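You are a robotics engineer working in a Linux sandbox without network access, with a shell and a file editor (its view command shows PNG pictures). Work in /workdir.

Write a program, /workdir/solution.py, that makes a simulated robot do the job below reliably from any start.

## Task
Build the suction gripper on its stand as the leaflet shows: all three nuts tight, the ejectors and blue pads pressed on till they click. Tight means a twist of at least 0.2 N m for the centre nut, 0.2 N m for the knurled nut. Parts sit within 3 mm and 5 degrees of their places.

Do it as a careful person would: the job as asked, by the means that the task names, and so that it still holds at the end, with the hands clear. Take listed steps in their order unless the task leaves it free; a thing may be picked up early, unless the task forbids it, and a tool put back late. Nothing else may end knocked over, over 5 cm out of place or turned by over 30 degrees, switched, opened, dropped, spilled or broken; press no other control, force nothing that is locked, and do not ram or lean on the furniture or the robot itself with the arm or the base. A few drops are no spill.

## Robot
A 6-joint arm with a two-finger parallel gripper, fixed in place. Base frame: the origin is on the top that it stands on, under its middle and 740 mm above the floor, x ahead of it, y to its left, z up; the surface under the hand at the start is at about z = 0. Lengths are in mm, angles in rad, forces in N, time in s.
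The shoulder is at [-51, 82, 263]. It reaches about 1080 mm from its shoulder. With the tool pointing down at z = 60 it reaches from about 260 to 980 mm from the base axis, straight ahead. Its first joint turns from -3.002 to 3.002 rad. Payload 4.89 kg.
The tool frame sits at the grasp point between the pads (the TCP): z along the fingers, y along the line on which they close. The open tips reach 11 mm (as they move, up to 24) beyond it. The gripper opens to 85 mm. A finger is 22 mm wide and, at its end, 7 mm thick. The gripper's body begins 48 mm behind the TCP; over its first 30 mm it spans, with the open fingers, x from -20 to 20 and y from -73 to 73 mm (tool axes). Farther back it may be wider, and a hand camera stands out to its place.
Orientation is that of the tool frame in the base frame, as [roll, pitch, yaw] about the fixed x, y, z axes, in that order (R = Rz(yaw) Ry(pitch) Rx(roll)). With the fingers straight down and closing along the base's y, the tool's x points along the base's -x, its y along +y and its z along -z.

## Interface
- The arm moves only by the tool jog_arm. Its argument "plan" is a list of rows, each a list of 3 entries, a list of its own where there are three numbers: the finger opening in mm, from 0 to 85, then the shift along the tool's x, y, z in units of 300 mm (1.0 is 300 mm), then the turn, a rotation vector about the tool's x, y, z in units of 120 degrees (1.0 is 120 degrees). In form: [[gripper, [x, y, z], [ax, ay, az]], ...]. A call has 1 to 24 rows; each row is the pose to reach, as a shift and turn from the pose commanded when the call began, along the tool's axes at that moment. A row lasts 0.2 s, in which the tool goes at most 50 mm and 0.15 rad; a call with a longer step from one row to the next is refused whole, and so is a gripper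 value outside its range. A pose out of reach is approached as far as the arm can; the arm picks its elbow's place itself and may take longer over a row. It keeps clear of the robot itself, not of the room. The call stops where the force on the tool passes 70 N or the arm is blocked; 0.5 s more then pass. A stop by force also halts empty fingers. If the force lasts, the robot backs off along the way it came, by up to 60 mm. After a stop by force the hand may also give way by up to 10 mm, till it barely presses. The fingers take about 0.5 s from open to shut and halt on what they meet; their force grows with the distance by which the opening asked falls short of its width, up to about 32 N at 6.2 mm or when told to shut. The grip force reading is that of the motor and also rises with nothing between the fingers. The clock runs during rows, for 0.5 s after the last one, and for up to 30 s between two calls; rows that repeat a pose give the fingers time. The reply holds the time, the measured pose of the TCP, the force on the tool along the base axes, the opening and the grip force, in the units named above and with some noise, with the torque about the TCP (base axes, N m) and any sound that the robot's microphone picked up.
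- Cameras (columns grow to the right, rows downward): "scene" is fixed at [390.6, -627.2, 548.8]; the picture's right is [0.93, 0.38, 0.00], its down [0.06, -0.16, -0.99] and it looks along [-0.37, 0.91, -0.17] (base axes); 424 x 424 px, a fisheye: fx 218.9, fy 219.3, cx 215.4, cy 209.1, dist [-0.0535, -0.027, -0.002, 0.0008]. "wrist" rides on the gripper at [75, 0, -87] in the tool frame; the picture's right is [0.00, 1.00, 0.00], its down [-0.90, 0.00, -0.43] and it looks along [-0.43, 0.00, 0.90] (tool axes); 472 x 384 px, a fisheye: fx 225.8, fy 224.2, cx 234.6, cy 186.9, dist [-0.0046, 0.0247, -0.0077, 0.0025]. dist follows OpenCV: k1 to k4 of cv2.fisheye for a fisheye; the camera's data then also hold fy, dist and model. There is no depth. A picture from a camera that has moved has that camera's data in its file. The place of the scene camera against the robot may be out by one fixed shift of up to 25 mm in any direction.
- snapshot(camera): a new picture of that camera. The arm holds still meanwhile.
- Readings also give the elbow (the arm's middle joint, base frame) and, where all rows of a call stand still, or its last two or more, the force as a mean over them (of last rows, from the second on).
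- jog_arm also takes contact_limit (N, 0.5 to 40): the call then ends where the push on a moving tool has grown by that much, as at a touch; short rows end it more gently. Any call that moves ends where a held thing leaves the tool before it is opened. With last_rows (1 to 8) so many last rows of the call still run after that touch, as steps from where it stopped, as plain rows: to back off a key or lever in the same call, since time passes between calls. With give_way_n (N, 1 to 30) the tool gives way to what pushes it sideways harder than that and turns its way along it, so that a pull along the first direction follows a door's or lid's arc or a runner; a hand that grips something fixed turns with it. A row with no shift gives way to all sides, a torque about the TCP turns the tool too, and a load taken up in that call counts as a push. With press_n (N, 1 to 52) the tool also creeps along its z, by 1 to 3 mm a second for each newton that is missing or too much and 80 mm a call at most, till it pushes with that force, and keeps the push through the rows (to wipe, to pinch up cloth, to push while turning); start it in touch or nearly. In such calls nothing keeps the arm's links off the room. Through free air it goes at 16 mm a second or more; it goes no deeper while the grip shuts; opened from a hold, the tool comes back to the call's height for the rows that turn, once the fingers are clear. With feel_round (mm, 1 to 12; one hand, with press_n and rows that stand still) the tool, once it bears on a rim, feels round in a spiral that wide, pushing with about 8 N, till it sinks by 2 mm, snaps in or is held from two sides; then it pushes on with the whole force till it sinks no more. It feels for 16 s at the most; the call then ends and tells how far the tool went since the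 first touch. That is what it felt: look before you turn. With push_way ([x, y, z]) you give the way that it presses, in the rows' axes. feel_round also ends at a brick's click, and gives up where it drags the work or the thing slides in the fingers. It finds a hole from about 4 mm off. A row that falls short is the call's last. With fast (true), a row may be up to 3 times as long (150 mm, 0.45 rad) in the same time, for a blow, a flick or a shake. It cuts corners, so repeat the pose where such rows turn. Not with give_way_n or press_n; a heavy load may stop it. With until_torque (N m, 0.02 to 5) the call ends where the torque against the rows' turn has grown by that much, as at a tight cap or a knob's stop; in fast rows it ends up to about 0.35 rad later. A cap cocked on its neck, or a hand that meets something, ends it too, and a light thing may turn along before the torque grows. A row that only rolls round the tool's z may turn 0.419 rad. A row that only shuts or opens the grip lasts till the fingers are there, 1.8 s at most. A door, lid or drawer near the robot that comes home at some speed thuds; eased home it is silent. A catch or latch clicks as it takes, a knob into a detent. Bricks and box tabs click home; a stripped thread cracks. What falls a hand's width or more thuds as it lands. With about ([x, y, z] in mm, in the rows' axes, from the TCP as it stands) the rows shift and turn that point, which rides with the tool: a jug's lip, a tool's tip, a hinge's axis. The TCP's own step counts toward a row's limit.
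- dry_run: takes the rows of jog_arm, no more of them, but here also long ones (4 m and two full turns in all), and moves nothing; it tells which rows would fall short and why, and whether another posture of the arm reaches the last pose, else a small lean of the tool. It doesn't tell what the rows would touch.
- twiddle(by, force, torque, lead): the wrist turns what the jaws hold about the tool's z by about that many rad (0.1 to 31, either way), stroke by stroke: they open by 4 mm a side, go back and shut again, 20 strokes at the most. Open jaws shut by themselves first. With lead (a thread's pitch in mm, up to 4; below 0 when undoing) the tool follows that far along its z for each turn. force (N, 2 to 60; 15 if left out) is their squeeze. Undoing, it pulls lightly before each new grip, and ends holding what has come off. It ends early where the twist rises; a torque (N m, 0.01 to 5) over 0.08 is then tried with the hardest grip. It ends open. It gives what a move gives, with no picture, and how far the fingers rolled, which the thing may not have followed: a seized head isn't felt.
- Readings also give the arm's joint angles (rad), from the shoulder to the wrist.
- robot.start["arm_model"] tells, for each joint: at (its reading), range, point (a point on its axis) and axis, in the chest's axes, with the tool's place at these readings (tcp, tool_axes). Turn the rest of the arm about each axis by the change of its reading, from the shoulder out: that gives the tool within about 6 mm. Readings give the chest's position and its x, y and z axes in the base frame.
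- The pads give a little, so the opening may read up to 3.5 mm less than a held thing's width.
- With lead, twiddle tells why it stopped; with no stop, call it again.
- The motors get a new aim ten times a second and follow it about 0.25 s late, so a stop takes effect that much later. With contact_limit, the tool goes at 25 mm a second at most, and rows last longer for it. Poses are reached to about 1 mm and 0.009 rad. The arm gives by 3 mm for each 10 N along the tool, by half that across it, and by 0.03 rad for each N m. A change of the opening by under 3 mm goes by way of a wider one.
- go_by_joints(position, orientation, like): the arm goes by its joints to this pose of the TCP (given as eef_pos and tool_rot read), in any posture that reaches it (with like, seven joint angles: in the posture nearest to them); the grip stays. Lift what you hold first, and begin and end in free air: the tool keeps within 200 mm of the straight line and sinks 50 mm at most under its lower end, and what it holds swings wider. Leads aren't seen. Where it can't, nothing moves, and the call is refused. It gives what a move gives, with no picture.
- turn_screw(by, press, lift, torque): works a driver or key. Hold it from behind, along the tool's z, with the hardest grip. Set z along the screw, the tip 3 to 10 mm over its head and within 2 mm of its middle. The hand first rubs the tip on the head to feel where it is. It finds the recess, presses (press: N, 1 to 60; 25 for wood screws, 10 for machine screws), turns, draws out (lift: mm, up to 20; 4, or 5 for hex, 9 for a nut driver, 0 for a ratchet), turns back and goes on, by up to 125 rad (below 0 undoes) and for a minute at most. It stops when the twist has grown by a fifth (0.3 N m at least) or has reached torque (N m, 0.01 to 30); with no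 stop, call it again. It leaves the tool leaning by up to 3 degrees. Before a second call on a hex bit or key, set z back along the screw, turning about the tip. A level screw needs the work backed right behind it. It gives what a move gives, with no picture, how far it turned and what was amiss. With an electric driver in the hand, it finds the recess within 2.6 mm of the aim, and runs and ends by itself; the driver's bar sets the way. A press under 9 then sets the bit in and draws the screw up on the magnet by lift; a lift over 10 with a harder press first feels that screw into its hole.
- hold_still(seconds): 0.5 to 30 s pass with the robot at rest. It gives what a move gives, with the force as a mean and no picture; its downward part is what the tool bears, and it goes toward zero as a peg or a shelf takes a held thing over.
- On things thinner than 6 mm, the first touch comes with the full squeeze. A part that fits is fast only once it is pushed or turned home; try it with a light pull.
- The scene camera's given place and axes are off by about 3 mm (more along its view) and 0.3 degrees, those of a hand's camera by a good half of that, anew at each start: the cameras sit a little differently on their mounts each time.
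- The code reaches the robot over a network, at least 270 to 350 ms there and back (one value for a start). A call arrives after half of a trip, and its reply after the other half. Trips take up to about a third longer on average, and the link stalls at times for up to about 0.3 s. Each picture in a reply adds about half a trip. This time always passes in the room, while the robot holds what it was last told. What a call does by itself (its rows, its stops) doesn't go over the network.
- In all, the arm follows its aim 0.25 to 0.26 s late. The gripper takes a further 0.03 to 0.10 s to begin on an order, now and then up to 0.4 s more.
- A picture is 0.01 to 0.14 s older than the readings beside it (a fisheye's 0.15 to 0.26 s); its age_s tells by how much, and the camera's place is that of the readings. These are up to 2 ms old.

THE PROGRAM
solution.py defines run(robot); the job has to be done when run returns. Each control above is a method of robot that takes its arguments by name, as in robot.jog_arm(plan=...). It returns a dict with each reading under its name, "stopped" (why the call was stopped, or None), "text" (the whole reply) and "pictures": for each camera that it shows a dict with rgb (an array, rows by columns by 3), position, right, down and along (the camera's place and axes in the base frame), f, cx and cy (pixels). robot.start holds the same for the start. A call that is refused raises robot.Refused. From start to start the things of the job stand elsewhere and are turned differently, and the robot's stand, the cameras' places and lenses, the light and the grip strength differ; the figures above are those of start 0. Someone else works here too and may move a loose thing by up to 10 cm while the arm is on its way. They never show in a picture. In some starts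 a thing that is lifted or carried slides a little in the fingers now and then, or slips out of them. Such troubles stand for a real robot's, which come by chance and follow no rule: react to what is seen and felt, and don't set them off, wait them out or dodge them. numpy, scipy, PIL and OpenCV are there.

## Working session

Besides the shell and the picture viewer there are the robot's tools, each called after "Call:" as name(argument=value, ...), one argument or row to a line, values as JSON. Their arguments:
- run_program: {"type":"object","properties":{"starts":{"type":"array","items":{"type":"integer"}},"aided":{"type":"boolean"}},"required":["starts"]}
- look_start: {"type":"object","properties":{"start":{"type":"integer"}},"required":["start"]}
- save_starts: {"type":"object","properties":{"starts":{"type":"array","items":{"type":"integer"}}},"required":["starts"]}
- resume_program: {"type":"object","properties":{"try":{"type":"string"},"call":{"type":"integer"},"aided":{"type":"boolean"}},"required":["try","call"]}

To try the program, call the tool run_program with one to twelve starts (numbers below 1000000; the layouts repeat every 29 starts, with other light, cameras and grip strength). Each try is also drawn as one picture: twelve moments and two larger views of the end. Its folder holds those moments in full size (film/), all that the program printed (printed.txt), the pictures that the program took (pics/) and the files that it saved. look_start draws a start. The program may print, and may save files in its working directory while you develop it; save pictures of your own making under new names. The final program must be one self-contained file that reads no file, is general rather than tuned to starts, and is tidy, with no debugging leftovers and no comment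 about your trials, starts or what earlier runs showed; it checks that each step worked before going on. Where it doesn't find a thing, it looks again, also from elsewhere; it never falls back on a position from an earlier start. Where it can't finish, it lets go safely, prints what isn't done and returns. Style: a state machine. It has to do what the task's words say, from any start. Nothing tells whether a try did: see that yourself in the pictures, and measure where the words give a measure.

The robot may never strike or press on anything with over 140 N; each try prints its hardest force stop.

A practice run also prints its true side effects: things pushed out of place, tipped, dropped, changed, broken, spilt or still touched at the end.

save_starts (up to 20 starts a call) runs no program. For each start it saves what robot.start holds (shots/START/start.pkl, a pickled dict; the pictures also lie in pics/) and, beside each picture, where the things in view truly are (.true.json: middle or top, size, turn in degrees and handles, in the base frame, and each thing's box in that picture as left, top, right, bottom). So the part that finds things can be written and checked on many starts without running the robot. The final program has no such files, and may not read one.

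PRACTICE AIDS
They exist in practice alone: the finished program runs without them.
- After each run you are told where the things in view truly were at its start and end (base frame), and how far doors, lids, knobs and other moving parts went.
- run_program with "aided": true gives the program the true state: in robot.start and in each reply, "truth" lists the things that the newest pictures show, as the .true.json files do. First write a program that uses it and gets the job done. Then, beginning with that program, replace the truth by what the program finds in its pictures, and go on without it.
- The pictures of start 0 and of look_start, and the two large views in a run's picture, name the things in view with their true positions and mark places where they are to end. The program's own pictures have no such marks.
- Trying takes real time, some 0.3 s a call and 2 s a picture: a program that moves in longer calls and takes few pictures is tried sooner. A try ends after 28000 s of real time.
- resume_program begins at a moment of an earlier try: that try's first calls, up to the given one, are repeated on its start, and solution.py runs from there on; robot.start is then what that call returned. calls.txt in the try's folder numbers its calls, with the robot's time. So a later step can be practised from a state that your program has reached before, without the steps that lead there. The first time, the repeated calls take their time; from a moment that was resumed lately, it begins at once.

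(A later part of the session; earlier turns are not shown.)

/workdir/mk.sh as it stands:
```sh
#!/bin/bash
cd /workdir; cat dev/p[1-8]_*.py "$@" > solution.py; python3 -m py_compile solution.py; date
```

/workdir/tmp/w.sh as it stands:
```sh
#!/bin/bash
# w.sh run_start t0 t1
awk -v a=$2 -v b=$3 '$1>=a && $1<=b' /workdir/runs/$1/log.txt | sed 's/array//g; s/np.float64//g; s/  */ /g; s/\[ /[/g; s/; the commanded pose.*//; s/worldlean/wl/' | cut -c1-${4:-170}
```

```bash
cd /workdir && cat dev/p6_find.py; while pgrep -f tmp/gp.py >/dev/null && [ $((i+=1)) -lt 50 ]; do sleep 5; done; grep -c . tmp/gp.out; grep -i "fail\|noway\|error\|Trace\|stuck" tmp/gp.out | cut -c1-200 | head
```

```text
# ------------------------------------------------------------ finding things

def ramp(x, low, high):
    return np.clip((x - low) / (high - low), 0, 1)


def paints(colours, mat_colour):
    """How far each colour belongs to each paint, judged against the mat in the same picture."""
    red, green, blue = np.moveaxis(np.log((colours + 6) / (mat_colour + 6)), -1, 0)
    red, blue = red - green, blue - green
    grey = ramp(red, 0.10, 0.22) * ramp(red, 0.6, 0.45) * ramp(blue, -0.08, 0.02) * ramp(blue, 0.45, 0.3)
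    return {"red": ramp(red, 0.5, 0.75),
            "blue": ramp(blue, 0.25, 0.42) * ramp(red, 0.0, -0.12),
            "navy": ramp(blue, 0.25, 0.45) * ramp(red, -0.12, -0.02),
            "plain": grey,
            "white": grey * ramp(green, -0.25, 0.0),
            "grey": grey * ramp(green, 0.05, -0.15),
            "black": ramp(green, -0.55, -0.85) * ramp(red, 0.05, 0.15) * ramp(red, 0.6, 0.45) * ramp(blue, 0.5, 0.35)}


class Chart:
    """The mat from above, in cells, as some views show it."""
    CELL = 2.5

    def __init__(self, mat, views, others):
        self.mat, self.layers = mat, []
        xs, ys = (np.arange(-size / 2, size / 2, self.CELL) for size in (MAT_LENGTH, MAT_DEPTH))
        self.cells = np.stack([*np.meshgrid(xs, ys), np.zeros((len(ys), len(xs)))], -1)
        coarse = at(mat, self.cells[2::4, 2::4] + 15 * UP)
        for view in views:
            sight = view.eye - coarse
            weight = ramp(unit(sight)[..., 2], 0.5, 1.0) ** 2 / (sight ** 2).sum(-1) * 1e5
            near = weight > 0
            weight[near] *= view.sees(coarse[near], others)
            colours = view.colours(coarse[weight > 0] - 15 * UP)
            if is_green(colours).sum() > 30:
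                weight = cv2.resize(cv2.erode(weight, np.ones((3, 3))), self.cells.shape[1::-1])
                self.layers.append((view, weight, np.median(colours[is_green(colours)], axis=0)))

    def painted(self, paint, height, known):
        total, weights = np.zeros((2, *self.cells.shape[:2]))
        for view, weight, mat_colour in self.layers:
            seen, rest = weight > 0, view.rgb * cv2.erode(view.beside(known), np.ones((5, 5)))[..., None]
            colours = view.sample(rest, view.project(at(self.mat, self.cells[seen] + height * UP))).astype(float)
            total[seen] += weight[seen] * paints(colours, mat_colour)[paint]
            weights += weight
        return (total / np.maximum(weights, 0.01)).astype(np.float32)

    def patches(self, paint, height, half, least, known=()):
        """Poses of the patches of that paint and half size that score at least that,
        the best first.  The known things are blacked out."""
        image = self.painted(paint, height, known)
        size = int((np.hypot(*half) + 10) / self.CELL)
        offsets = np.mgrid[-size:size + 1, -size:size + 1][::-1].transpose(1, 2, 0) * self.CELL
        yaws = [0.0] if half[0] == half[1] else np.arange(0, PI, min(0.2, 8 / max(half)))
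        scores = []
        for yaw in yaws:
            local = np.abs(offsets @ turn((0, 0, yaw))[:2, :2])
            beyond = np.linalg.norm(local, axis=2) - half[0] if len(yaws) == 1 else (local - half).max(2)
            inside, border = beyond < 0, (beyond > 3) & (beyond < 10)
            kernel = inside / inside.sum() - 0.7 * border / border.sum()
            scores.append(cv2.filter2D(image, -1, kernel.astype(np.float32), borderType=cv2.BORDER_CONSTANT))
        best, turns = np.max(scores, axis=0), np.argmax(scores, axis=0)
        cv2.rectangle(best, (0, 0), best.shape[::-1], -1, 8)
        while best.max() > least:
            column, row = cv2.minMaxLoc(best)[3]
            yield self.mat @ level(self.cells[row, column], yaws[turns[row, column]])
            cv2.circle(best, (column, row), int(max(15, 1.2 * min(half)) / self.CELL), -1, -1)


def best_views(point, views, count):
    seeing = [view for view in views if view.sees(point[None])[0]]
    return sorted(seeing, key=lambda v: np.linalg.norm(v.eye - point) / max(unit(v.eye - point)[2], 0.1))[:count]


def middle_of(kind, T):
    return at(T, kind.waist * UP)


def lowest(kind, T):
    return at(T, kind.shape.skin)[:, 2].min()


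def may_cover(part):
    """Whether it is a flat part that lies on something."""
    return part.kind.leans and middle_of(part.kind, part.T)[2] > part.kind.waist + 2.5


def seed_of(part):
    """The level pose from which a search would have started for the part."""
    along_y = part.kind.half[1] > part.kind.half[0]
    return level(middle_of(part.kind, part.T), yaw_of(part.T @ spin(z=PI / 2 * along_y)) - PI / 2 * along_y)


def same_spot(thing, kind, T, distance):
    return thing.kind is kind and np.linalg.norm(middle_of(kind, thing.T) - middle_of(kind, T)) < distance


class Bench:
    """What is known of the bench: its furniture, its fixtures and the parts on it."""

    def __init__(self, mat):
        self.mat = mat
        self.table = Thing(MAT, mat)
        self.furniture = [Thing(PANEL, mat), Thing(ROBOT_STAND, np.eye(4))]
        self.unknown = [Thing(Shape([block(MAT_LENGTH / 2, MAT_DEPTH / 2, -40, 95)]), mat)]
        self.fixtures, self.loose, self.built = [], [], []
        self.doubts, self.phantoms = [], []

    def things(self, without=()):
        """Everything that lies on the mat."""
        return [t for t in self.fixtures + self.built + self.loose if t not in without]

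    def obstacles(self, without=()):
        return [self.table] + self.unknown + self.things(without) + self.furniture

    def around(self, T, kind, without=()):
        """What may hide a thing of this kind there."""
        return blockers(t for t in self.things(without) if t in self.built
                        or apart(t.T, T) < t.shape.solid.radius + kind.shape.solid.radius + 70)

    def inset(self, points):
        """How far the points are inside the mat's edge."""
        return ((MAT_LENGTH / 2, MAT_DEPTH / 2) - np.abs(at(inverse(self.mat), points)[..., :2])).min(-1)

    def missing(self, kind):
        return kind.count - sum(t.kind is kind for t in self.things())

    def floor(self, point):
        """The height of what lies under this point: the mat, a fixture's plate or a built part."""
        heights = [0.0]
        for thing in self.fixtures + [t for t in self.built if t.kind.leans or t.kind is ADAPTERS]:
            half, local = thing.shape.solid.half[0], at(inverse(thing.T), point)
            if (np.abs(local[:2]) < half[:2]).all() and local[2] > -15:
                heights.append(thing.T[2, 3] + 2 * half[2])
        return max(heights)

    def identify(self, kind, seed, views, without=()):
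        """The pose in which a thing of this kind best fits the views near the seed, and how well."""
        others, small = self.around(seed, kind, without), max(kind.half) < 30
        distance = np.linalg.norm(views[0].eye - seed[:3, 3])
        reach = np.clip(0.3 * max(kind.half), 4, 9) * views[0].focal[0] / distance
        reaches = (1.3 * reach + 1, 0.7 * reach + 1, 2.5, 1.5)
        floor = self.floor(seed[:3, 3]) if small else DECK * (seed[2, 3] > DECK / 2)
        seed = level((*seed[:2, 3], floor), yaw_of(seed))
        best, ambiguous = (seed, 0.0), kind.joint == "screws" and len(views) == 1
        for guesses, handicap in (((seed @ guess for guess in kind.usual), 0.0),
                                  (self.toppled(kind, seed, views, others), 0.12 if ambiguous else 0.04)):
            while best[1] < 0.93 and (guess := next(guesses, None)) is not None:
                T, score = fit(kind.shape, guess, views, others, kind.spread, reaches)
                sunk = lowest(kind, T) < -6 or small and is_inside(middle_of(kind, T), others)
                if score - handicap > best[1] and not sunk:
                    best = (T, score - handicap)
        if kind is BEAMS:
            again = [fit(BEAM, best[0] @ shift(x=s * DOWELS), views, others, kind.spread, reaches[1:]) for s in SIDES]
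        elif small and best[1] < (0.7 if len(views) == 1 else 0.8):
            T, score = fit(kind.shape, best[0], views, others, (6, 6, 6, 0.1, 0.1, 0.2), reaches)
            again = [(T, score - 0.12)] if lowest(kind, T) > -1.5 else []
        else:
            again = []
        T, score = max([best] + again, key=lambda pair: pair[1])
        shown = max(view.sees(at(T, kind.shape.skin), others).mean() for view in views)
        return T, score * (min(1, shown / 0.4) if small else 1)

    def toppled(self, kind, seed, views, others):
        """The few toppled or shifted poses near the seed whose outlines meet most edges."""
        for view in views[:2]:
            guesses, reach = [], 16 * view.focal[0] / np.linalg.norm(view.eye - seed[:3, 3])
            for T in (seed @ guess for guess in (*kind.odd, *kind.usual[:kind.symmetry > 2])):
                share, pixels = Outline(kind.shape, T, view, others).best_shift(reach)
                middle = middle_of(kind, T)
                moved = view.on_plane(view.project(middle) + pixels, middle[2])
                rise = self.floor(moved) - seed[2, 3]
                guesses.append((is_inside(moved, others) - share, len(guesses), shift(*moved - middle + rise * UP) @ T))
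            yield from (T for _, _, T in sorted(guesses)[:4])

    def could_be(self, kind, T):
        """Whether a thing of this kind may lie there: on the mat or on something, and in nothing."""
        points, inside = at(T, kind.shape.skin), self.inset(middle_of(kind, T)) > 0
        borne = -6 < lowest(kind, T) < 35 or any(t.room(points) < 20 for t in self.built)
        return inside and borne and not (kind in TRAYS and any(apart(t.T, T) < 80 for t in self.fixtures)) \
            and not any(t.room(points) < -3.5 or same_spot(t, kind, T, 17) for t in self.things() + self.furniture)

    def is_phantom(self, kind, T):
        return any(same_spot(t, kind, T, 10) for t in self.phantoms)

    def detect(self, views):
        """Adds what the views show of the things that are still missing, on the mat or on the assembly."""
        self.scan(Chart(self.mat, views, blockers(self.furniture + [t for t in self.built if t.kind.leans])), views)
        if any(t.kind.leans for t in self.built):
            self.scan(Chart(shift(z=DECK) @ self.mat, views, blockers(self.furniture)), views)

    def seeds(self, chart, kind, views):
        """While one is missing: places at which the chart may show a thing of this kind,
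        their best views, and whether something white shows there that is no known thing."""
        for paint, half, height, stray in kind.patches() if self.missing(kind) else []:
            tries = 6 if stray else 45 if kind is CENTRE_NUTS else kind.count + 12
            known = blockers(self.loose + self.built + self.furniture[2:]) if stray else ()
            for seed in chart.patches(paint, height, half, kind.faintest, known):
                top = seed[:3, 3] + height * UP
                taken = self.inset(top) < 30 if stray else \
                    kind.faces and any(t.room(top[None] - 5 * UP) < 3 for t in self.loose if t.kind is not BEAMS)
                seeing, afloat = best_views(top, views, 3), self.floor(top) < seed[2, 3] - 15
                tries -= kind.leans or not (taken or afloat)
                if seeing and not (taken or afloat):
                    yield seed, seeing, stray
                if not self.missing(kind):
                    return
                if not tries:
                    break

    def scan(self, chart, views):
        for kind in FINDING_ORDER:
            doubts = []
            for seed, seeing, stray in self.seeds(chart, kind, views):
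                T, score = self.identify(kind, seed, seeing)
                promise = score + 0.12 * stray
                if promise > 0.48 and self.could_be(kind, T) and not self.is_phantom(kind, T):
                    if score > (0.82 if kind.joint != "rests" or tilt_of(T) > STEEP else 0.72):
                        self.add(Thing(kind.shape, T, kind, seeing))
                    else:
                        doubts.append((promise, Thing(kind.shape, T, kind, seeing)))
            doubts = [thing for _, thing in sorted(doubts, key=lambda pair: -pair[0])]
            doubts = [d for i, d in enumerate(doubts) if not any(same_spot(t, kind, d.T, 10) for t in doubts[:i])]
            if kind not in TRAYS:
                self.doubts += doubts[:self.missing(kind) + 2]
            elif doubts and self.missing(kind):
                self.add(doubts[0])

    def add(self, thing):
        (self.fixtures if thing.kind in TRAYS else self.loose).append(thing)

    def open_doubts(self):
        """The doubtful sightings that may still be of a missing part."""
        self.doubts = [d for d in self.doubts
                       if self.missing(d.kind) and self.could_be(d.kind, d.T) and not self.is_phantom(d.kind, d.T)]
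        return self.doubts

    def confirm(self, part, views, lenience):
        """Takes a doubtful sighting for a part if closer views bear it out."""
        kind, views = part.kind, views or part.views
        T, score = self.identify(kind, seed_of(part), views)
        plain = kind.joint == "screws" or kind.leans and tilt_of(T) > STEEP
        if score + lenience > (0.66 if plain else 0.52) and self.could_be(kind, T):
            self.add(Thing(part.shape, T, kind, views))
        else:
            self.phantoms.append(part)

    def refresh(self, part, view):
        """Measures a loose part again; tells whether it is still there.  Which way
        a small part lies is left to the views from all sides, as long as they agree."""
        kind, others, middle = part.kind, self.around(part.T, part.kind, [part]), middle_of(part.kind, part.T)
        play = (4, 4, 1, 0.02, 0.02, 0.15) if kind.leans else (4, 4, FIXED, FIXED, FIXED, 0.15)
        T, score = fit(kind.shape, part.T, [view], others, play, (6, 4, 2, 1.5))
        if score < 0.93 and not kind.leans:
            views = [view] + [v for v in part.views if unit(v.eye - middle) @ unit(view.eye - middle) < 0.95][:2]
            other, better = self.identify(kind, seed_of(part), views, [part])
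            turned_over = other[:3, 2] @ T[:3, 2] < -0.9
            margin = 0.1 if turned_over else 0.14 if kind.joint == "screws" else 0.05
            if better > fit(kind.shape, T, views, others, (4, 4, 2, FIXED, FIXED, 0.15), (3, 2, 1.5))[1] + margin \
                    and (len(views) > 1 or not turned_over or score < 0.5):
                T, score = fit(kind.shape, other, [view], others, play, (3, 2, 1.5))
            if score < 0.5 and len(views) > 1:
                T, score = self.identify(kind, seed_of(part), [view], [part])
        if score < (0.68 if kind.leans else 0.5):
            return False
        unmoved = np.linalg.norm(middle_of(kind, T) - middle) < (2.5 if kind.leans else 8)
        part.views = [view] + part.views[:3 if unmoved else 0]
        part.T = fit(kind.shape, T, part.views, others, kind.spread, (2, 1.5))[0] if kind.leans else T
        return True
28
```

```bash
cd /workdir && sed "s/'EARLY[^']*', //g" tmp/gp.out | cut -c1-130 | grep -i "missing\|no \|drag\|push"; ./mk.sh dev/dbg.py
```

```text
011_start1 cpu 12 rows 461 ['missing flange adapter', 'missing cross beam', 'missing centre nut', 'missing pad plate', 'missing pa
012_start20 cpu 11 rows 431 ['missing flange adapter', 'missing cross beam', 'missing pad plate', 'missing pad plate', 'missing kn
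012_start22 cpu 17 rows 581 ['missing flange adapter', 'missing cross beam', 'regrasp centr3.3', 'missing pad plate', 'missing pad
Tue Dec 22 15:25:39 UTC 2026
```

Call:
run_program(
  starts=[887,888,889,890,891,892,893,894,895,896,897,898],
)

```text
start 887: the program ran to its end; ended at 1622 s after 634 calls; force stops 0; side effects: none; picture: runs/035_start887/film.png
truly, at the start (base frame, mm): flange adapter middle [429.0, 94.0, 10.0], turned -31.0 degrees; cross beam middle [445.0, 500.0, 33.0], turned 90.0 degrees; pad plate middle [375.0, 271.0, 32.0], turned 44.0 degrees; pad plate middle [241.0, 408.0, 28.0], turned 177.0 degrees; knurled nut middle [339.0, 351.0, 7.0], turned 81.0 degrees; vacuum ejector middle [378.0, 660.0, 18.0], turned 130.0 degrees; vacuum ejector middle [265.0, 970.0, 18.0], turned -151.0 degrees; suction pad middle [279.0, 921.0, 18.0], turned -133.0 degrees; suction pad middle [155.0, 843.0, 10.0], turned -113.0 degrees; suction pad middle [484.0, 677.0, 10.0], turned -173.0 degrees; suction pad middle [245.0, 651.0, 10.0], turned 128.0 degrees; suction pad middle [366.0, 730.0, 10.0], turned 140.0 degrees; suction pad middle [353.0, 587.0, 10.0], turned 119.0 degrees; suction pad middle [225.0, 749.0, 18.0], turned 75.0 degrees; leaflet middle [24.0, 474.0, 133.0], turned 79.0 degrees
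truly, at the end (base frame, mm): flange adapter middle [275.0, 499.0, 60.0], turned 90.0 degrees; cross beam middle [275.0, 499.0, 87.0], turned 90.0 degrees; pad plate middle [276.0, 377.0, 103.0], turned 90.0 degrees; pad plate middle [275.0, 621.0, 103.0], turned 90.0 degrees; centre nut middle [275.0, 500.0, 89.0], turned 25.0 degrees; knurled nut middle [276.0, 621.0, 97.0], turned 54.0 degrees; knurled nut middle [275.0, 377.0, 97.0], turned 135.0 degrees; vacuum ejector middle [276.0, 435.0, 100.0], turned 90.0 degrees; vacuum ejector middle [276.0, 563.0, 100.0], turned 90.0 degrees; suction pad middle [224.0, 604.0, 126.0], turned -134.0 degrees; suction pad middle [224.0, 638.0, 126.0], turned -116.0 degrees; suction pad middle [327.0, 395.0, 126.0], turned -175.0 degrees; suction pad middle [225.0, 360.0, 126.0], turned 131.0 degrees; suction pad middle [326.0, 605.0, 126.0], turned 141.0 degrees; suction pad middle [327.0, 361.0, 126.0], turned 89.0 degrees; suction pad middle [326.0, 639.0, 126.0], turned -31.0 degrees
the gripper is built

start 888: the program ran to its end; ended at 1514 s after 569 calls; force stops 0; side effects: none; picture: runs/035_start888/film.png
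truly, at the start (base frame, mm): flange adapter middle [365.0, 381.0, 10.0], turned -170.0 degrees; cross beam middle [445.0, 500.0, 33.0], turned 90.0 degrees; pad plate middle [395.0, 245.0, 21.0], turned -51.0 degrees; pad plate middle [487.0, 23.0, 21.0], turned -4.0 degrees; centre nut middle [119.0, 376.0, 7.0], turned -145.0 degrees; knurled nut middle [441.0, -12.0, 7.0], turned -44.0 degrees; knurled nut middle [418.0, 56.0, 7.0], turned -21.0 degrees; vacuum ejector middle [382.0, 684.0, 18.0], turned 99.0 degrees; vacuum ejector middle [120.0, 897.0, 18.0], turned 126.0 degrees; suction pad middle [409.0, 789.0, 10.0], turned 114.0 degrees; suction pad middle [321.0, 633.0, 10.0], turned 40.0 degrees; suction pad middle [249.0, 964.0, 10.0], turned -114.0 degrees; suction pad middle [171.0, 544.0, 10.0], turned -38.0 degrees; suction pad middle [278.0, 782.0, 18.0], turned -31.0 degrees; suction pad middle [192.0, 631.0, 10.0], turned -55.0 degrees; suction pad middle [394.0, 957.0, 10.0], turned -51.0 degrees
truly, at the end (base frame, mm): flange adapter middle [275.0, 499.0, 60.0], turned -90.0 degrees; cross beam middle [275.0, 499.0, 87.0], turned 90.0 degrees; pad plate middle [274.0, 378.0, 103.0], turned -90.0 degrees; pad plate middle [274.0, 621.0, 103.0], turned 90.0 degrees; centre nut middle [275.0, 500.0, 89.0], turned -173.0 degrees; knurled nut middle [275.0, 621.0, 97.0], turned -4.0 degrees; knurled nut middle [275.0, 377.0, 97.0], turned 14.0 degrees; vacuum ejector middle [275.0, 435.0, 100.0], turned 91.0 degrees; vacuum ejector middle [275.0, 563.0, 100.0], turned 91.0 degrees; suction pad middle [325.0, 638.0, 126.0], turned 111.0 degrees; suction pad middle [223.0, 395.0, 126.0], turned 12.0 degrees; suction pad middle [223.0,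 638.0, 126.0], turned -118.0 degrees; suction pad middle [224.0, 361.0, 126.0], turned -40.0 degrees; suction pad middle [325.0, 604.0, 126.0], turned -31.0 degrees; suction pad middle [326.0, 361.0, 126.0], turned -87.0 degrees; suction pad middle [223.0, 604.0, 126.0], turned -20.0 degrees
1343 pick: the pad can't be measured steadily
1350 pick: the pad can't be measured steadily
1357 pick: the pad can't be measured steadily
1365 pick: the pad can't be measured steadily
1372 pick: the pad can't be measured steadily
1379 pick: the pad can't be measured steadily
the gripper is built

start 889: the program ran to its end; ended at 1632 s after 600 calls; force stops 0; side effects: none; picture: runs/035_start889/film.png
truly, at the start (base frame, mm): flange adapter middle [533.0, 8.0, 10.0], turned 28.0 degrees; cross beam middle [464.0, 196.0, 26.0], turned -99.0 degrees; pad plate middle [227.0, -170.0, 28.0], turned -55.0 degrees; pad plate middle [414.0, -75.0, 21.0], turned -145.0 degrees; centre nut middle [576.0, -55.0, 7.0], turned 173.0 degrees; knurled nut middle [371.0, 117.0, 7.0], turned 126.0 degrees; knurled nut middle [262.0, -196.0, 7.0], turned -96.0 degrees; vacuum ejector middle [768.0, 300.0, 18.0], turned -167.0 degrees; vacuum ejector middle [722.0, 253.0, 18.0], turned 93.0 degrees; suction pad middle [701.0, 156.0, 14.0], turned 28.0 degrees; suction pad middle [607.0, 323.0, 10.0], turned -94.0 degrees; suction pad middle [685.0, 568.0, 10.0], turned -123.0 degrees; suction pad middle [818.0, 611.0, 10.0], turned 137.0 degrees; suction pad middle [602.0, 111.0, 10.0], turned -38.0 degrees; suction pad middle [736.0, 420.0, 18.0], turned -70.0 degrees; suction pad middle [879.0, 631.0, 10.0], turned 39.0 degrees
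truly, at the end (base frame, mm): flange adapter middle [548.0, 230.0, 60.0], turned 45.0 degrees; cross beam middle [547.0, 230.0, 87.0], turned -135.0 degrees; pad plate middle [633.0, 317.0, 103.0], turned 45.0 degrees; pad plate middle [461.0, 143.0, 103.0], turned -135.0 degrees; centre nut middle [548.0, 230.0, 89.0], turned 177.0 degrees; knurled nut middle [461.0, 143.0, 97.0], turned 68.0 degrees; knurled nut middle [634.0, 316.0, 97.0], turned -29.0 degrees; vacuum ejector middle [592.0, 275.0, 100.0], turned 45.0 degrees; vacuum ejector middle [502.0, 184.0, 100.0], turned -135.0 degrees; suction pad middle [658.0, 269.0, 126.0], turned 144.0 degrees; suction pad middle [413.0, 167.0, 126.0], turned -62.0 degrees; suction pad middle [609.0, 365.0, 126.0], turned -123.0 degrees; suction pad middle [682.0, 293.0, 126.0], turned 136.0 degrees; suction pad middle [485.0, 95.0, 126.0], turned -12.0 degrees; suction pad middle [585.0, 341.0, 126.0], turned -72.0 degrees; suction pad middle [509.0, 120.0, 126.0], turned -149.0 degrees
660 put_aside: the pad plate slipped out of the fingers
the gripper is built

start 890: the program ran to its end; ended at 1593 s after 586 calls; force stops 0; side effects: none; picture: runs/035_start890/film.png
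truly, at the start (base frame, mm): flange adapter middle [422.0, -87.0, 10.0], turned 143.0 degrees; cross beam middle [598.0, 110.0, 33.0], turned 45.0 degrees; pad plate middle [275.0, -80.0, 28.0], turned -52.0 degrees; pad plate middle [398.0, 79.0, 30.0], turned -20.0 degrees; centre nut middle [534.0, 120.0, 7.0], turned 54.0 degrees; knurled nut middle [275.0, -123.0, 9.0], turned -58.0 degrees; vacuum ejector middle [649.0, 567.0, 18.0], turned -27.0 degrees; vacuum ejector middle [826.0, 437.0, 18.0], turned 32.0 degrees; suction pad middle [588.0, 485.0, 10.0], turned -56.0 degrees; suction pad middle [594.0, 323.0, 10.0], turned -179.0 degrees; suction pad middle [770.0, 243.0, 10.0], turned 160.0 degrees; suction pad middle [859.0, 363.0, 10.0], turned 162.0 degrees; suction pad middle [380.0, 313.0, 10.0], turned -17.0 degrees; suction pad middle [472.0, 420.0, 10.0], turned 27.0 degrees; leaflet middle [334.0, 492.0, 133.0], turned 51.0 degrees
truly, at the end (base frame, mm): flange adapter middle [477.0, 230.0, 60.0], turned -135.0 degrees; cross beam middle [478.0, 230.0, 87.0], turned 45.0 degrees; pad plate middle [391.0, 143.0, 103.0], turned -135.0 degrees; pad plate middle [563.0, 316.0, 103.0], turned -135.0 degrees; centre nut middle [478.0, 230.0, 89.0], turned 80.0 degrees; knurled nut middle [564.0, 316.0, 97.0], turned 7.0 degrees; knurled nut middle [391.0, 143.0, 97.0], turned -55.0 degrees; vacuum ejector middle [432.0, 184.0, 100.0], turned 46.0 degrees; vacuum ejector middle [523.0, 275.0, 100.0], turned 45.0 degrees; suction pad middle [539.0, 364.0, 126.0], turned 131.0 degrees; suction pad middle [515.0, 340.0, 126.0], turned -54.0 degrees; suction pad middle [439.0, 119.0, 126.0], turned -179.0 degrees; suction pad middle [587.0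, 268.0, 126.0], turned 160.0 degrees; suction pad middle [415.0, 95.0, 126.0], turned -43.0 degrees; suction pad middle [611.0, 292.0, 126.0], turned 161.0 degrees; suction pad middle [343.0, 167.0, 126.0], turned -46.0 degrees
the gripper is built

start 891: the program ran to its end; ended at 1540 s after 576 calls; force stops 0; side effects: none; picture: runs/035_start891/film.png
truly, at the start (base frame, mm): flange adapter middle [516.0, 75.0, 10.0], turned -89.0 degrees; cross beam middle [565.0, 6.0, 32.0], turned -136.0 degrees; pad plate middle [299.0, -133.0, 30.0], turned 73.0 degrees; pad plate middle [383.0, 35.0, 29.0], turned 62.0 degrees; centre nut middle [228.0, -181.0, 7.0], turned -139.0 degrees; knurled nut middle [403.0, -111.0, 7.0], turned 104.0 degrees; knurled nut middle [306.0, 162.0, 7.0], turned 136.0 degrees; vacuum ejector middle [741.0, 227.0, 18.0], turned 140.0 degrees; vacuum ejector middle [794.0, 287.0, 18.0], turned 3.0 degrees; suction pad middle [559.0, 335.0, 10.0], turned -128.0 degrees; suction pad middle [843.0, 231.0, 10.0], turned -167.0 degrees; suction pad middle [503.0, 399.0, 10.0], turned 53.0 degrees; suction pad middle [630.0, 475.0, 10.0], turned 152.0 degrees; suction pad middle [712.0, 572.0, 10.0], turned -47.0 degrees; leaflet middle [325.0, 443.0, 132.0], turned 51.0 degrees
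truly, at the end (base frame, mm): flange adapter middle [513.0, 194.0, 60.0], turned -135.0 degrees; cross beam middle [513.0, 194.0, 87.0], turned -135.0 degrees; pad plate middle [600.0, 280.0, 103.0], turned 45.0 degrees; pad plate middle [427.0, 108.0, 103.0], turned 45.0 degrees; centre nut middle [513.0, 194.0, 89.0], turned -78.0 degrees; knurled nut middle [600.0, 280.0, 97.0], turned 150.0 degrees; knurled nut middle [427.0, 107.0, 97.0], turned -151.0 degrees; vacuum ejector middle [468.0, 148.0, 100.0], turned -134.0 degrees; vacuum ejector middle [559.0, 239.0, 100.0], turned 45.0 degrees; suction pad middle [451.0, 60.0, 126.0], turned 14.0 degrees; suction pad middle [403.0, 156.0, 126.0], turned -127.0 degrees; suction pad middle [648.0, 256.0, 126.0], turned -163.0 degrees; suction pad middle [379.0, 132.0, 126.0], turned -125.0 degrees; suction pad middle [475.0, 83.0, 126.0], turned 50.0 degrees; suction pad middle [624.0, 232.0, 126.0], turned 13.0 degrees; suction pad middle [552.0, 304.0, 126.0], turned 153.0 degrees
the gripper is built

start 892: the program ran to its end; ended at 2012 s after 794 calls; force stops 0; side effects: none; picture: runs/035_start892/film.png
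truly, at the start (base frame, mm): flange adapter middle [363.0, 404.0, 10.0], turned 108.0 degrees; cross beam middle [480.0, 489.0, 29.0], turned -98.0 degrees; pad plate middle [446.0, 205.0, 30.0], turned 156.0 degrees; pad plate middle [187.0, 346.0, 21.0], turned 89.0 degrees; centre nut middle [156.0, 261.0, 7.0], turned 173.0 degrees; knurled nut middle [296.0, 388.0, 7.0], turned 174.0 degrees; knurled nut middle [478.0, 193.0, 8.0], turned 110.0 degrees; vacuum ejector middle [127.0, 576.0, 18.0], turned -175.0 degrees; vacuum ejector middle [411.0, 896.0, 18.0], turned -70.0 degrees; suction pad middle [459.0, 739.0, 10.0], turned -94.0 degrees; suction pad middle [144.0, 784.0, 10.0], turned -146.0 degrees; suction pad middle [403.0, 814.0, 10.0], turned -42.0 degrees; suction pad middle [227.0, 634.0, 10.0], turned 107.0 degrees; suction pad middle [124.0, 503.0, 10.0], turned -84.0 degrees; suction pad middle [163.0, 863.0, 10.0], turned -28.0 degrees; suction pad middle [418.0, 739.0, 10.0], turned -85.0 degrees
truly, at the end (base frame, mm): flange adapter middle [275.0, 500.0, 60.0], turned 90.0 degrees; cross beam middle [275.0, 500.0, 87.0], turned -90.0 degrees; pad plate middle [275.0, 622.0, 103.0], turned -90.0 degrees; pad plate middle [275.0, 378.0, 103.0], turned -90.0 degrees; centre nut middle [275.0, 500.0, 89.0], turned 145.0 degrees; knurled nut middle [275.0, 378.0, 97.0], turned 142.0 degrees; knurled nut middle [275.0, 622.0, 97.0], turned -34.0 degrees; vacuum ejector middle [276.0, 436.0, 100.0], turned -90.0 degrees; vacuum ejector middle [275.0, 564.0, 100.0], turned -89.0 degrees; suction pad middle [326.0, 605.0, 126.0], turned -92.0 degrees; suction pad middle [224.0, 394.0, 126.0], turned -147.0 degrees; suction pad middle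 [326.0, 639.0, 126.0], turned -43.0 degrees; suction pad middle [224.0, 360.0, 127.0], turned 101.0 degrees; suction pad middle [326.0, 361.0, 126.0], turned -112.0 degrees; suction pad middle [224.0, 605.0, 126.0], turned -29.0 degrees; suction pad middle [326.0, 394.0, 127.0], turned -84.0 degrees
246 pick: the pad isn't where it was
336 put_aside: the pad slipped out of the fingers
972 pick: the fingers didn't close on the pad plate
1052 put_on: the knurled nut slipped out of the fingers
1065 fasten: the knurled nut isn't in its seat
1320 put_on: the knurled nut slipped out of the fingers
the gripper is built

start 893: the program ran to its end; ended at 1536 s after 563 calls; force stops 0; side effects: none; picture: runs/035_start893/film.png
truly, at the start (base frame, mm): flange adapter middle [456.0, -8.0, 10.0], turned -52.0 degrees; cross beam middle [259.0, 500.0, 25.0], turned -35.0 degrees; pad plate middle [425.0, 56.0, 21.0], turned -29.0 degrees; pad plate middle [327.0, 227.0, 23.0], turned 25.0 degrees; centre nut middle [258.0, -119.0, 8.0], turned -141.0 degrees; knurled nut middle [169.0, 192.0, 8.0], turned -66.0 degrees; knurled nut middle [378.0, 247.0, 8.0], turned -24.0 degrees; vacuum ejector middle [451.0, 594.0, 18.0], turned 177.0 degrees; vacuum ejector middle [444.0, 773.0, 18.0], turned -5.0 degrees; suction pad middle [353.0, 789.0, 11.0], turned -77.0 degrees; suction pad middle [73.0, 682.0, 11.0], turned 8.0 degrees; suction pad middle [387.0, 857.0, 11.0], turned 19.0 degrees; suction pad middle [442.0, 877.0, 11.0], turned -26.0 degrees; suction pad middle [493.0, 688.0, 11.0], turned 158.0 degrees; suction pad middle [131.0, 655.0, 11.0], turned -8.0 degrees; suction pad middle [171.0, 737.0, 11.0], turned 90.0 degrees
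truly, at the end (base frame, mm): flange adapter middle [275.0, 400.0, 60.0], turned 90.0 degrees; cross beam middle [275.0, 399.0, 87.0], turned -90.0 degrees; pad plate middle [275.0, 521.0, 103.0], turned -90.0 degrees; pad plate middle [275.0, 277.0, 103.0], turned -89.0 degrees; centre nut middle [275.0, 400.0, 89.0], turned -81.0 degrees; knurled nut middle [275.0, 521.0, 97.0], turned 147.0 degrees; knurled nut middle [274.0, 277.0, 97.0], turned -16.0 degrees; vacuum ejector middle [275.0, 335.0, 100.0], turned -90.0 degrees; vacuum ejector middle [275.0, 463.0, 100.0], turned 89.0 degrees; suction pad middle [326.0, 538.0, 126.0], turned -76.0 degrees; suction pad middle [223.0, 294.0, 126.0], turned -19.0 degrees; suction pad middle [224.0, 538.0, 126.0], turned 18.0 degrees; suction pad middle [326.0, 504.0, 126.0], turned -56.0 degrees; suction pad middle [325.0, 295.0, 126.0], turned -171.0 degrees; suction pad middle [224.0, 260.0, 126.0], turned -128.0 degrees; suction pad middle [224.0, 504.0, 126.0], turned 59.0 degrees
858 pick: the fingers didn't close on the knurled nut
the gripper is built

start 894: the program ran to its end; ended at 1808 s after 696 calls; force stops 0; side effects: none; picture: runs/035_start894/film.png
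truly, at the start (base frame, mm): flange adapter middle [341.0, 194.0, 10.0], turned 55.0 degrees; cross beam middle [739.0, 175.0, 32.0], turned 62.0 degrees; pad plate middle [326.0, -143.0, 21.0], turned 76.0 degrees; pad plate middle [452.0, 101.0, 21.0], turned 67.0 degrees; centre nut middle [179.0, -76.0, 7.0], turned -173.0 degrees; knurled nut middle [573.0, -44.0, 7.0], turned -62.0 degrees; knurled nut middle [475.0, -51.0, 7.0], turned -149.0 degrees; vacuum ejector middle [603.0, 559.0, 18.0], turned 8.0 degrees; vacuum ejector middle [647.0, 322.0, 18.0], turned -20.0 degrees; suction pad middle [575.0, 384.0, 10.0], turned 159.0 degrees; suction pad middle [552.0, 300.0, 20.0], turned 4.0 degrees; suction pad middle [389.0, 274.0, 10.0], turned 69.0 degrees; suction pad middle [551.0, 427.0, 10.0], turned 73.0 degrees; leaflet middle [350.0, 438.0, 132.0], turned 40.0 degrees
truly, at the end (base frame, mm): flange adapter middle [548.0, 229.0, 60.0], turned 44.0 degrees; cross beam middle [549.0, 229.0, 87.0], turned 45.0 degrees; pad plate middle [635.0, 314.0, 103.0], turned 45.0 degrees; pad plate middle [462.0, 143.0, 103.0], turned 45.0 degrees; centre nut middle [549.0, 229.0, 89.0], turned -132.0 degrees; knurled nut middle [635.0, 315.0, 97.0], turned -66.0 degrees; knurled nut middle [462.0, 143.0, 97.0], turned -147.0 degrees; vacuum ejector middle [594.0, 274.0, 100.0], turned -136.0 degrees; vacuum ejector middle [503.0, 183.0, 100.0], turned 45.0 degrees; suction pad middle [414.0, 167.0, 126.0], turned 131.0 degrees; suction pad middle [510.0, 119.0, 126.0], turned -2.0 degrees; suction pad middle [438.0, 191.0, 126.0], turned -146.0 degrees; suction pad middle [611.0, 363.0, 126.0], turned 152.0 degrees; suction pad middle [659.0, 266.0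, 126.0], turned -101.0 degrees; suction pad middle [485.0, 95.0, 126.0], turned 38.0 degrees; suction pad middle [587.0, 339.0, 126.0], turned -118.0 degrees
22 find_bench: the views of the mat don't agree
183 put_aside: the pad plate slipped out of the fingers
213 put_aside: the pad slipped out of the fingers
670 pick: the pad plate isn't where it was
715 pick: the pad plate slipped out of the fingers
790 put_aside: the pad plate slipped out of the fingers
1449 pick: the pad isn't where it was
the gripper is built

start 895: the program ran to its end; ended at 1594 s after 567 calls; force stops 0; side effects: none; picture: runs/035_start895/film.png
truly, at the start (base frame, mm): flange adapter middle [435.0, 84.0, 10.0], turned -133.0 degrees; cross beam middle [597.0, 110.0, 33.0], turned 45.0 degrees; pad plate middle [246.0, 131.0, 31.0], turned -15.0 degrees; pad plate middle [346.0, -114.0, 21.0], turned -154.0 degrees; centre nut middle [467.0, -97.0, 7.0], turned -20.0 degrees; knurled nut middle [298.0, 152.0, 7.0], turned 62.0 degrees; knurled nut middle [560.0, 166.0, 7.0], turned -15.0 degrees; vacuum ejector middle [846.0, 565.0, 18.0], turned 132.0 degrees; vacuum ejector middle [707.0, 277.0, 18.0], turned 128.0 degrees; suction pad middle [483.0, 382.0, 10.0], turned 95.0 degrees; suction pad middle [603.0, 431.0, 18.0], turned 153.0 degrees; suction pad middle [769.0, 382.0, 10.0], turned -98.0 degrees; suction pad middle [851.0, 418.0, 10.0], turned 143.0 degrees; suction pad middle [574.0, 368.0, 10.0], turned 178.0 degrees; suction pad middle [573.0, 293.0, 10.0], turned -22.0 degrees; suction pad middle [684.0, 417.0, 18.0], turned -170.0 degrees
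truly, at the end (base frame, mm): flange adapter middle [477.0, 231.0, 60.0], turned -135.0 degrees; cross beam middle [477.0, 230.0, 87.0], turned 45.0 degrees; pad plate middle [389.0, 144.0, 103.0], turned -135.0 degrees; pad plate middle [563.0, 315.0, 103.0], turned -135.0 degrees; centre nut middle [477.0, 230.0, 89.0], turned -13.0 degrees; knurled nut middle [390.0, 144.0, 97.0], turned 40.0 degrees; knurled nut middle [564.0, 315.0, 97.0], turned -19.0 degrees; vacuum ejector middle [523.0, 275.0, 100.0], turned -135.0 degrees; vacuum ejector middle [431.0, 185.0, 100.0], turned -134.0 degrees; suction pad middle [342.0, 169.0, 126.0], turned -25.0 degrees; suction pad middle [366.0, 193.0, 126.0], turned 151.0 degrees; suction pad middle [611.0, 291.0, 126.0], turned -96.0 degrees; suction pad middle [540.0, 364.0, 126.0], turned 145.0 degrees; suction pad middle [413.0, 96.0, 126.0], turned 148.0 degrees; suction pad middle [515.0, 340.0, 126.0], turned -84.0 degrees; suction pad middle [587.0, 267.0, 126.0], turned 161.0 degrees
174 pick: the pad isn't where it was
448 pick: the centre nut slipped out of the fingers
the gripper is built

start 896: the program ran to its end; ended at 320 s after 218 calls; force stops 0; side effects: none; picture: runs/035_start896/film.png
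truly, at the start (base frame, mm): flange adapter middle [407.0, 37.0, 10.0], turned 99.0 degrees; cross beam middle [412.0, 458.0, 31.0], turned 98.0 degrees; pad plate middle [277.0, 334.0, 23.0], turned 58.0 degrees; pad plate middle [460.0, 207.0, 21.0], turned -81.0 degrees; knurled nut middle [388.0, 140.0, 7.0], turned 161.0 degrees; knurled nut middle [508.0, 358.0, 7.0], turned -55.0 degrees; vacuum ejector middle [350.0, 663.0, 18.0], turned 143.0 degrees; suction pad middle [403.0, 724.0, 10.0], turned 64.0 degrees; suction pad middle [337.0, 801.0, 10.0], turned 16.0 degrees; suction pad middle [281.0, 642.0, 10.0], turned 20.0 degrees; suction pad middle [141.0, 898.0, 10.0], turned 28.0 degrees; suction pad middle [423.0, 845.0, 10.0], turned -149.0 degrees; suction pad middle [297.0, 538.0, 20.0], turned -47.0 degrees; suction pad middle [207.0, 764.0, 18.0], turned -68.0 degrees; suction pad middle [233.0, 624.0, 10.0], turned -58.0 degrees; leaflet middle [13.0, 498.0, 133.0], turned 86.0 degrees
truly, at the end (base frame, mm): flange adapter middle [407.0, 37.0, 10.0], turned 99.0 degrees; cross beam middle [412.0, 458.0, 31.0], turned 98.0 degrees; pad plate middle [193.0, 680.0, 25.0], turned 86.0 degrees; pad plate middle [460.0, 207.0, 21.0], turned -81.0 degrees; centre nut middle [494.0, 294.0, 7.0], turned -171.0 degrees; knurled nut middle [388.0, 140.0, 7.0], turned 161.0 degrees; knurled nut middle [508.0, 358.0, 7.0], turned -55.0 degrees; vacuum ejector middle [453.0, 682.0, 18.0], turned 111.0 degrees; vacuum ejector middle [350.0, 663.0, 18.0], turned 143.0 degrees; suction pad middle [403.0, 724.0, 10.0], turned 64.0 degrees; suction pad middle [337.0, 801.0, 10.0], turned 16.0 degrees; suction pad middle [281.0, 642.0, 10.0], turned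 20.0 degrees; suction pad middle [141.0, 898.0, 10.0], turned 28.0 degrees; suction pad middle [423.0, 845.0, 10.0], turned -149.0 degrees; suction pad middle [297.0, 538.0, 20.0], turned -47.0 degrees; suction pad middle [207.0, 764.0, 18.0], turned -68.0 degrees
136 put_aside: the pad plate slipped out of the fingers
174 pick: the pad can't be measured steadily
181 pick: the pad can't be measured steadily
189 pick: the pad can't be measured steadily
196 pick: the pad can't be measured steadily
204 pick: the pad can't be measured steadily
212 pick: the pad can't be measured steadily
219 pick: the pad can't be measured steadily
227 pick: the pad can't be measured steadily
234 pick: the pad can't be measured steadily
242 pick: the pad can't be measured steadily
249 pick: the pad can't be measured steadily
257 pick: the pad can't be measured steadily
264 pick: the pad can't be measured steadily
272 pick: the pad can't be measured steadily
279 pick: the pad can't be measured steadily
286 pick: the pad can't be measured steadily
294 pick: the pad can't be measured steadily
301 pick: the pad can't be measured steadily
308 pick: the pad can't be measured steadily
316 pick: the pad can't be measured steadily
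not done: flange adapter, cross beam, centre nut, pad plate, pad plate, knurled nut, knurled nut, ejector, ejector, pad, pad, pad, pad, pad, pad, pad, pad

start 897: the program ran to its end; ended at 1481 s after 531 calls; force stops 0; side effects: none; picture: runs/035_start897/film.png
truly, at the start (base frame, mm): flange adapter middle [175.0, 374.0, 10.0], turned 161.0 degrees; cross beam middle [445.0, 414.0, 33.0], turned -78.0 degrees; pad plate middle [299.0, 340.0, 21.0], turned -75.0 degrees; pad plate middle [464.0, 184.0, 21.0], turned 92.0 degrees; centre nut middle [398.0, 365.0, 7.0], turned -45.0 degrees; knurled nut middle [368.0, 174.0, 7.0], turned 58.0 degrees; knurled nut middle [336.0, 102.0, 7.0], turned -33.0 degrees; vacuum ejector middle [368.0, 470.0, 18.0], turned 96.0 degrees; vacuum ejector middle [393.0, 744.0, 18.0], turned -126.0 degrees; suction pad middle [137.0, 807.0, 10.0], turned 121.0 degrees; suction pad middle [389.0, 671.0, 10.0], turned -91.0 degrees; suction pad middle [257.0, 763.0, 18.0], turned 33.0 degrees; suction pad middle [298.0, 718.0, 18.0], turned -89.0 degrees; suction pad middle [173.0, 543.0, 10.0], turned 89.0 degrees; suction pad middle [364.0, 583.0, 10.0], turned -107.0 degrees; leaflet middle [5.0, 457.0, 133.0], turned 93.0 degrees
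truly, at the end (base frame, mm): flange adapter middle [275.0, 500.0, 60.0], turned 90.0 degrees; cross beam middle [275.0, 499.0, 87.0], turned -90.0 degrees; pad plate middle [274.0, 622.0, 103.0], turned -90.0 degrees; pad plate middle [274.0, 377.0, 103.0], turned 90.0 degrees; centre nut middle [275.0, 500.0, 89.0], turned -35.0 degrees; knurled nut middle [275.0, 377.0, 97.0], turned 65.0 degrees; knurled nut middle [275.0, 621.0, 97.0], turned -2.0 degrees; vacuum ejector middle [275.0, 435.0, 100.0], turned 91.0 degrees; vacuum ejector middle [275.0, 564.0, 100.0], turned -89.0 degrees; suction pad middle [223.0, 639.0, 126.0], turned 121.0 degrees; suction pad middle [224.0, 361.0, 127.0], turned -120.0 degrees; suction pad middle [223.0, 394.0, 126.0], turned 34.0 degrees; suction pad middle [325.0, 394.0, 126.0], turned -179.0 degrees; suction pad middle [326.0, 605.0, 126.0], turned 143.0 degrees; suction pad middle [325.0, 639.0, 126.0], turned -162.0 degrees; suction pad middle [325.0, 360.0, 126.0], turned 59.0 degrees
144 pick: the fingers didn't close on the pad
the gripper is built

start 898: the program ran to its end; ended at 1643 s after 636 calls; force stops 0; side effects: none; picture: runs/035_start898/film.png
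truly, at the start (base frame, mm): flange adapter middle [581.0, 130.0, 10.0], turned 88.0 degrees; cross beam middle [634.0, 74.0, 33.0], turned 45.0 degrees; pad plate middle [468.0, -49.0, 21.0], turned -139.0 degrees; pad plate middle [318.0, -249.0, 21.0], turned 173.0 degrees; centre nut middle [443.0, -156.0, 7.0], turned -116.0 degrees; knurled nut middle [382.0, 89.0, 7.0], turned -164.0 degrees; knurled nut middle [448.0, 41.0, 7.0], turned -71.0 degrees; vacuum ejector middle [699.0, 61.0, 18.0], turned -178.0 degrees; vacuum ejector middle [646.0, 199.0, 18.0], turned 175.0 degrees; suction pad middle [630.0, 286.0, 10.0], turned -143.0 degrees; suction pad middle [511.0, 324.0, 10.0], turned 33.0 degrees; suction pad middle [682.0, 256.0, 10.0], turned -144.0 degrees; suction pad middle [714.0, 415.0, 18.0], turned -49.0 degrees; suction pad middle [634.0, 308.0, 10.0], turned 1.0 degrees; suction pad middle [706.0, 361.0, 18.0], turned -76.0 degrees; suction pad middle [829.0, 331.0, 10.0], turned -71.0 degrees
truly, at the end (base frame, mm): flange adapter middle [513.0, 194.0, 60.0], turned 45.0 degrees; cross beam middle [513.0, 194.0, 87.0], turned 45.0 degrees; pad plate middle [426.0, 108.0, 103.0], turned -135.0 degrees; pad plate middle [599.0, 281.0, 103.0], turned -135.0 degrees; centre nut middle [513.0, 194.0, 89.0], turned -86.0 degrees; knurled nut middle [427.0, 108.0, 97.0], turned -111.0 degrees; knurled nut middle [599.0, 280.0, 97.0], turned -64.0 degrees; vacuum ejector middle [468.0, 149.0, 100.0], turned -135.0 degrees; vacuum ejector middle [558.0, 239.0, 100.0], turned -134.0 degrees; suction pad middle [378.0, 132.0, 126.0], turned -114.0 degrees; suction pad middle [450.0, 60.0, 126.0], turned 33.0 degrees; suction pad middle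 [474.0, 84.0, 126.0], turned 28.0 degrees; suction pad middle [551.0, 305.0, 126.0], turned -47.0 degrees; suction pad middle [402.0, 156.0, 126.0], turned 30.0 degrees; suction pad middle [623.0, 232.0, 126.0], turned -76.0 degrees; suction pad middle [647.0, 256.0, 126.0], turned -69.0 degrees
120 put_aside: the pad slipped out of the fingers
237 put_aside: the ejector slipped out of the fingers
the gripper is built
```

```bash
cd /workdir && tmp/w.sh 035_start896 160 190 170 | grep -v "look" | head -16; echo; tmp/w.sh 035_start888 1330 1352 170 | grep -v "look" | head -14; grep -n "def gap" -A8 dev/p1_geo.py; grep -n "def yaw_of" -A6 dev/p1_geo.py
```

```text
 163.6 feel touched [0.47 -1.03 -4.17]
 166.4 refresh True [-0.02 0.93 0. -0. 0. 0. ]
 166.4 SAY put the pad aside
 166.4 plan pad [281.12 641.49 0. ] tilt 0 aside True ('cost 0.0 sq 0 flip 0 open 32 back 48 wl 0', 'tip', ([0., 0., 6.])) cpu 0.5
 169.8 refresh True [0.78 -0.34 -0. 0. -0. 0.01]
 169.8 plan pad [281.45 642.28 0. ] tilt 0 aside True ('cost 0.0 sq 0 flip 0 open 32 back 48 wl 0', 'tip', ([0., 0., 6.])) cpu 0.3
 171.8 refresh True [0.23 0.36 -0. 0. -0. 0.01]
 171.8 plan pad [281.09 642.51 0. ] tilt 0 aside True ('cost 0.0 sq 0 flip 0 open 32 back 48 wl 0', 'tip', ([0., 0., 6.])) cpu 0.4
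 173.7 refresh True [-0.36 -0.34 0. 0. -0. 0.01]
 173.7 plan pad [281.43 642.15 0. ] tilt 0 aside True ('cost 0.0 sq 0 flip 0 open 32 back 48 wl 0', 'tip', ([0., 0., 6.])) cpu 0.4
 173.7 SAY pick: the pad can't be measured steadily
 175.9 plan pad [281.43 642.15 0. ] tilt 0 aside True ('cost 0.0 sq 0 flip 0 open 32 back 48 wl 0', 'tip', ([0., 0., 6.])) cpu 0.4
 177.4 refresh True [0.02 0.41 -0. 0. -0. 0.01]
 177.4 plan pad [281.02 642.17 0. ] tilt 0 aside True ('cost 0.0 sq 0 flip 0 open 32 back 48 wl 0', 'tip', ([0., 0., 6.])) cpu 0.4
 179.3 refresh True [0.2 -0.2 -0. 0. 0. 0. ]
 179.3 plan pad [281.22 642.37 0. ] tilt 0 aside True ('cost 0.0 sq 0 flip 0 open 32 back 48 wl 0', 'tip', ([0., 0., 6.])) cpu 0.4

 1330.1 reply ['heard: snap']
 1330.1 press 18 {} off [0.48 -0.6 -1.02] tilt 0.1 yaw -0.1 F [-2.1 -0.79 12.06]
 1331.4 press 2 {} off [0.52 -0.61 -1.02] tilt 0.2 yaw -0.1 F [2.37 -2.89 4.28]
 1334.8 height 1.4 [-0.12 0.16 1.4 -0.02 -0.01 0. ] 
 1334.8 SAY the pad is on
 1334.8 plan pad [278.21 782.49 8. ] tilt 0 aside False ('cost 0.0 sq 1 flip 0 open 32 back 48 wl 0', 'tip', ([0., 0., 6.])) cpu 0.1
 1338.9 refresh True [-0.67 -0.47 0. -0. -0. 0.01]
 1338.9 plan pad [278.68 781.83 8. ] tilt 0 aside False ('cost 0.0 sq 1 flip 0 open 32 back 48 wl 0', 'tip', ([0., 0., 6.])) cpu 0.2
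 1340.8 refresh True [0.17 0. -0. -0. 0. 0. ]
 1340.8 plan pad [278.68 781.99 8. ] tilt 0 aside False ('cost 0.0 sq 1 flip 0 open 32 back 48 wl 0', 'tip', ([0., 0., 6.])) cpu 0.2
 1342.6 refresh True [-0.08 0.23 0. -0. 0. 0. ]
 1342.6 plan pad [278.45 781.91 8. ] tilt 0 aside False ('cost 0.0 sq 1 flip 0 open 32 back 48 wl 0', 'tip', ([0., 0., 6.])) cpu 0.1
 1342.6 SAY pick: the pad can't be measured steadily
 1344.8 plan pad [278.45 781.91 8. ] tilt 0 aside False ('cost 0.0 sq 1 flip 0 open 32 back 48 wl 0', 'tip', ([0., 0., 6.])) cpu 0.1
76:def gap(A, B):
77-    """The step that takes A to B (the inverse of nudged)."""
78-    D = inverse(A) @ B
79-    return np.r_[D[:3, 3], turn_vector(D)]
80-
81-
82-def yaw_of(T):
83-    return np.arctan2(T[1, 0], T[0, 0])
84-
82:def yaw_of(T):
83-    return np.arctan2(T[1, 0], T[0, 0])
84-
85-
86-def tilt_of(T):
87-    return np.arccos(np.clip(T[2, 2], -1, 1))
88-
```

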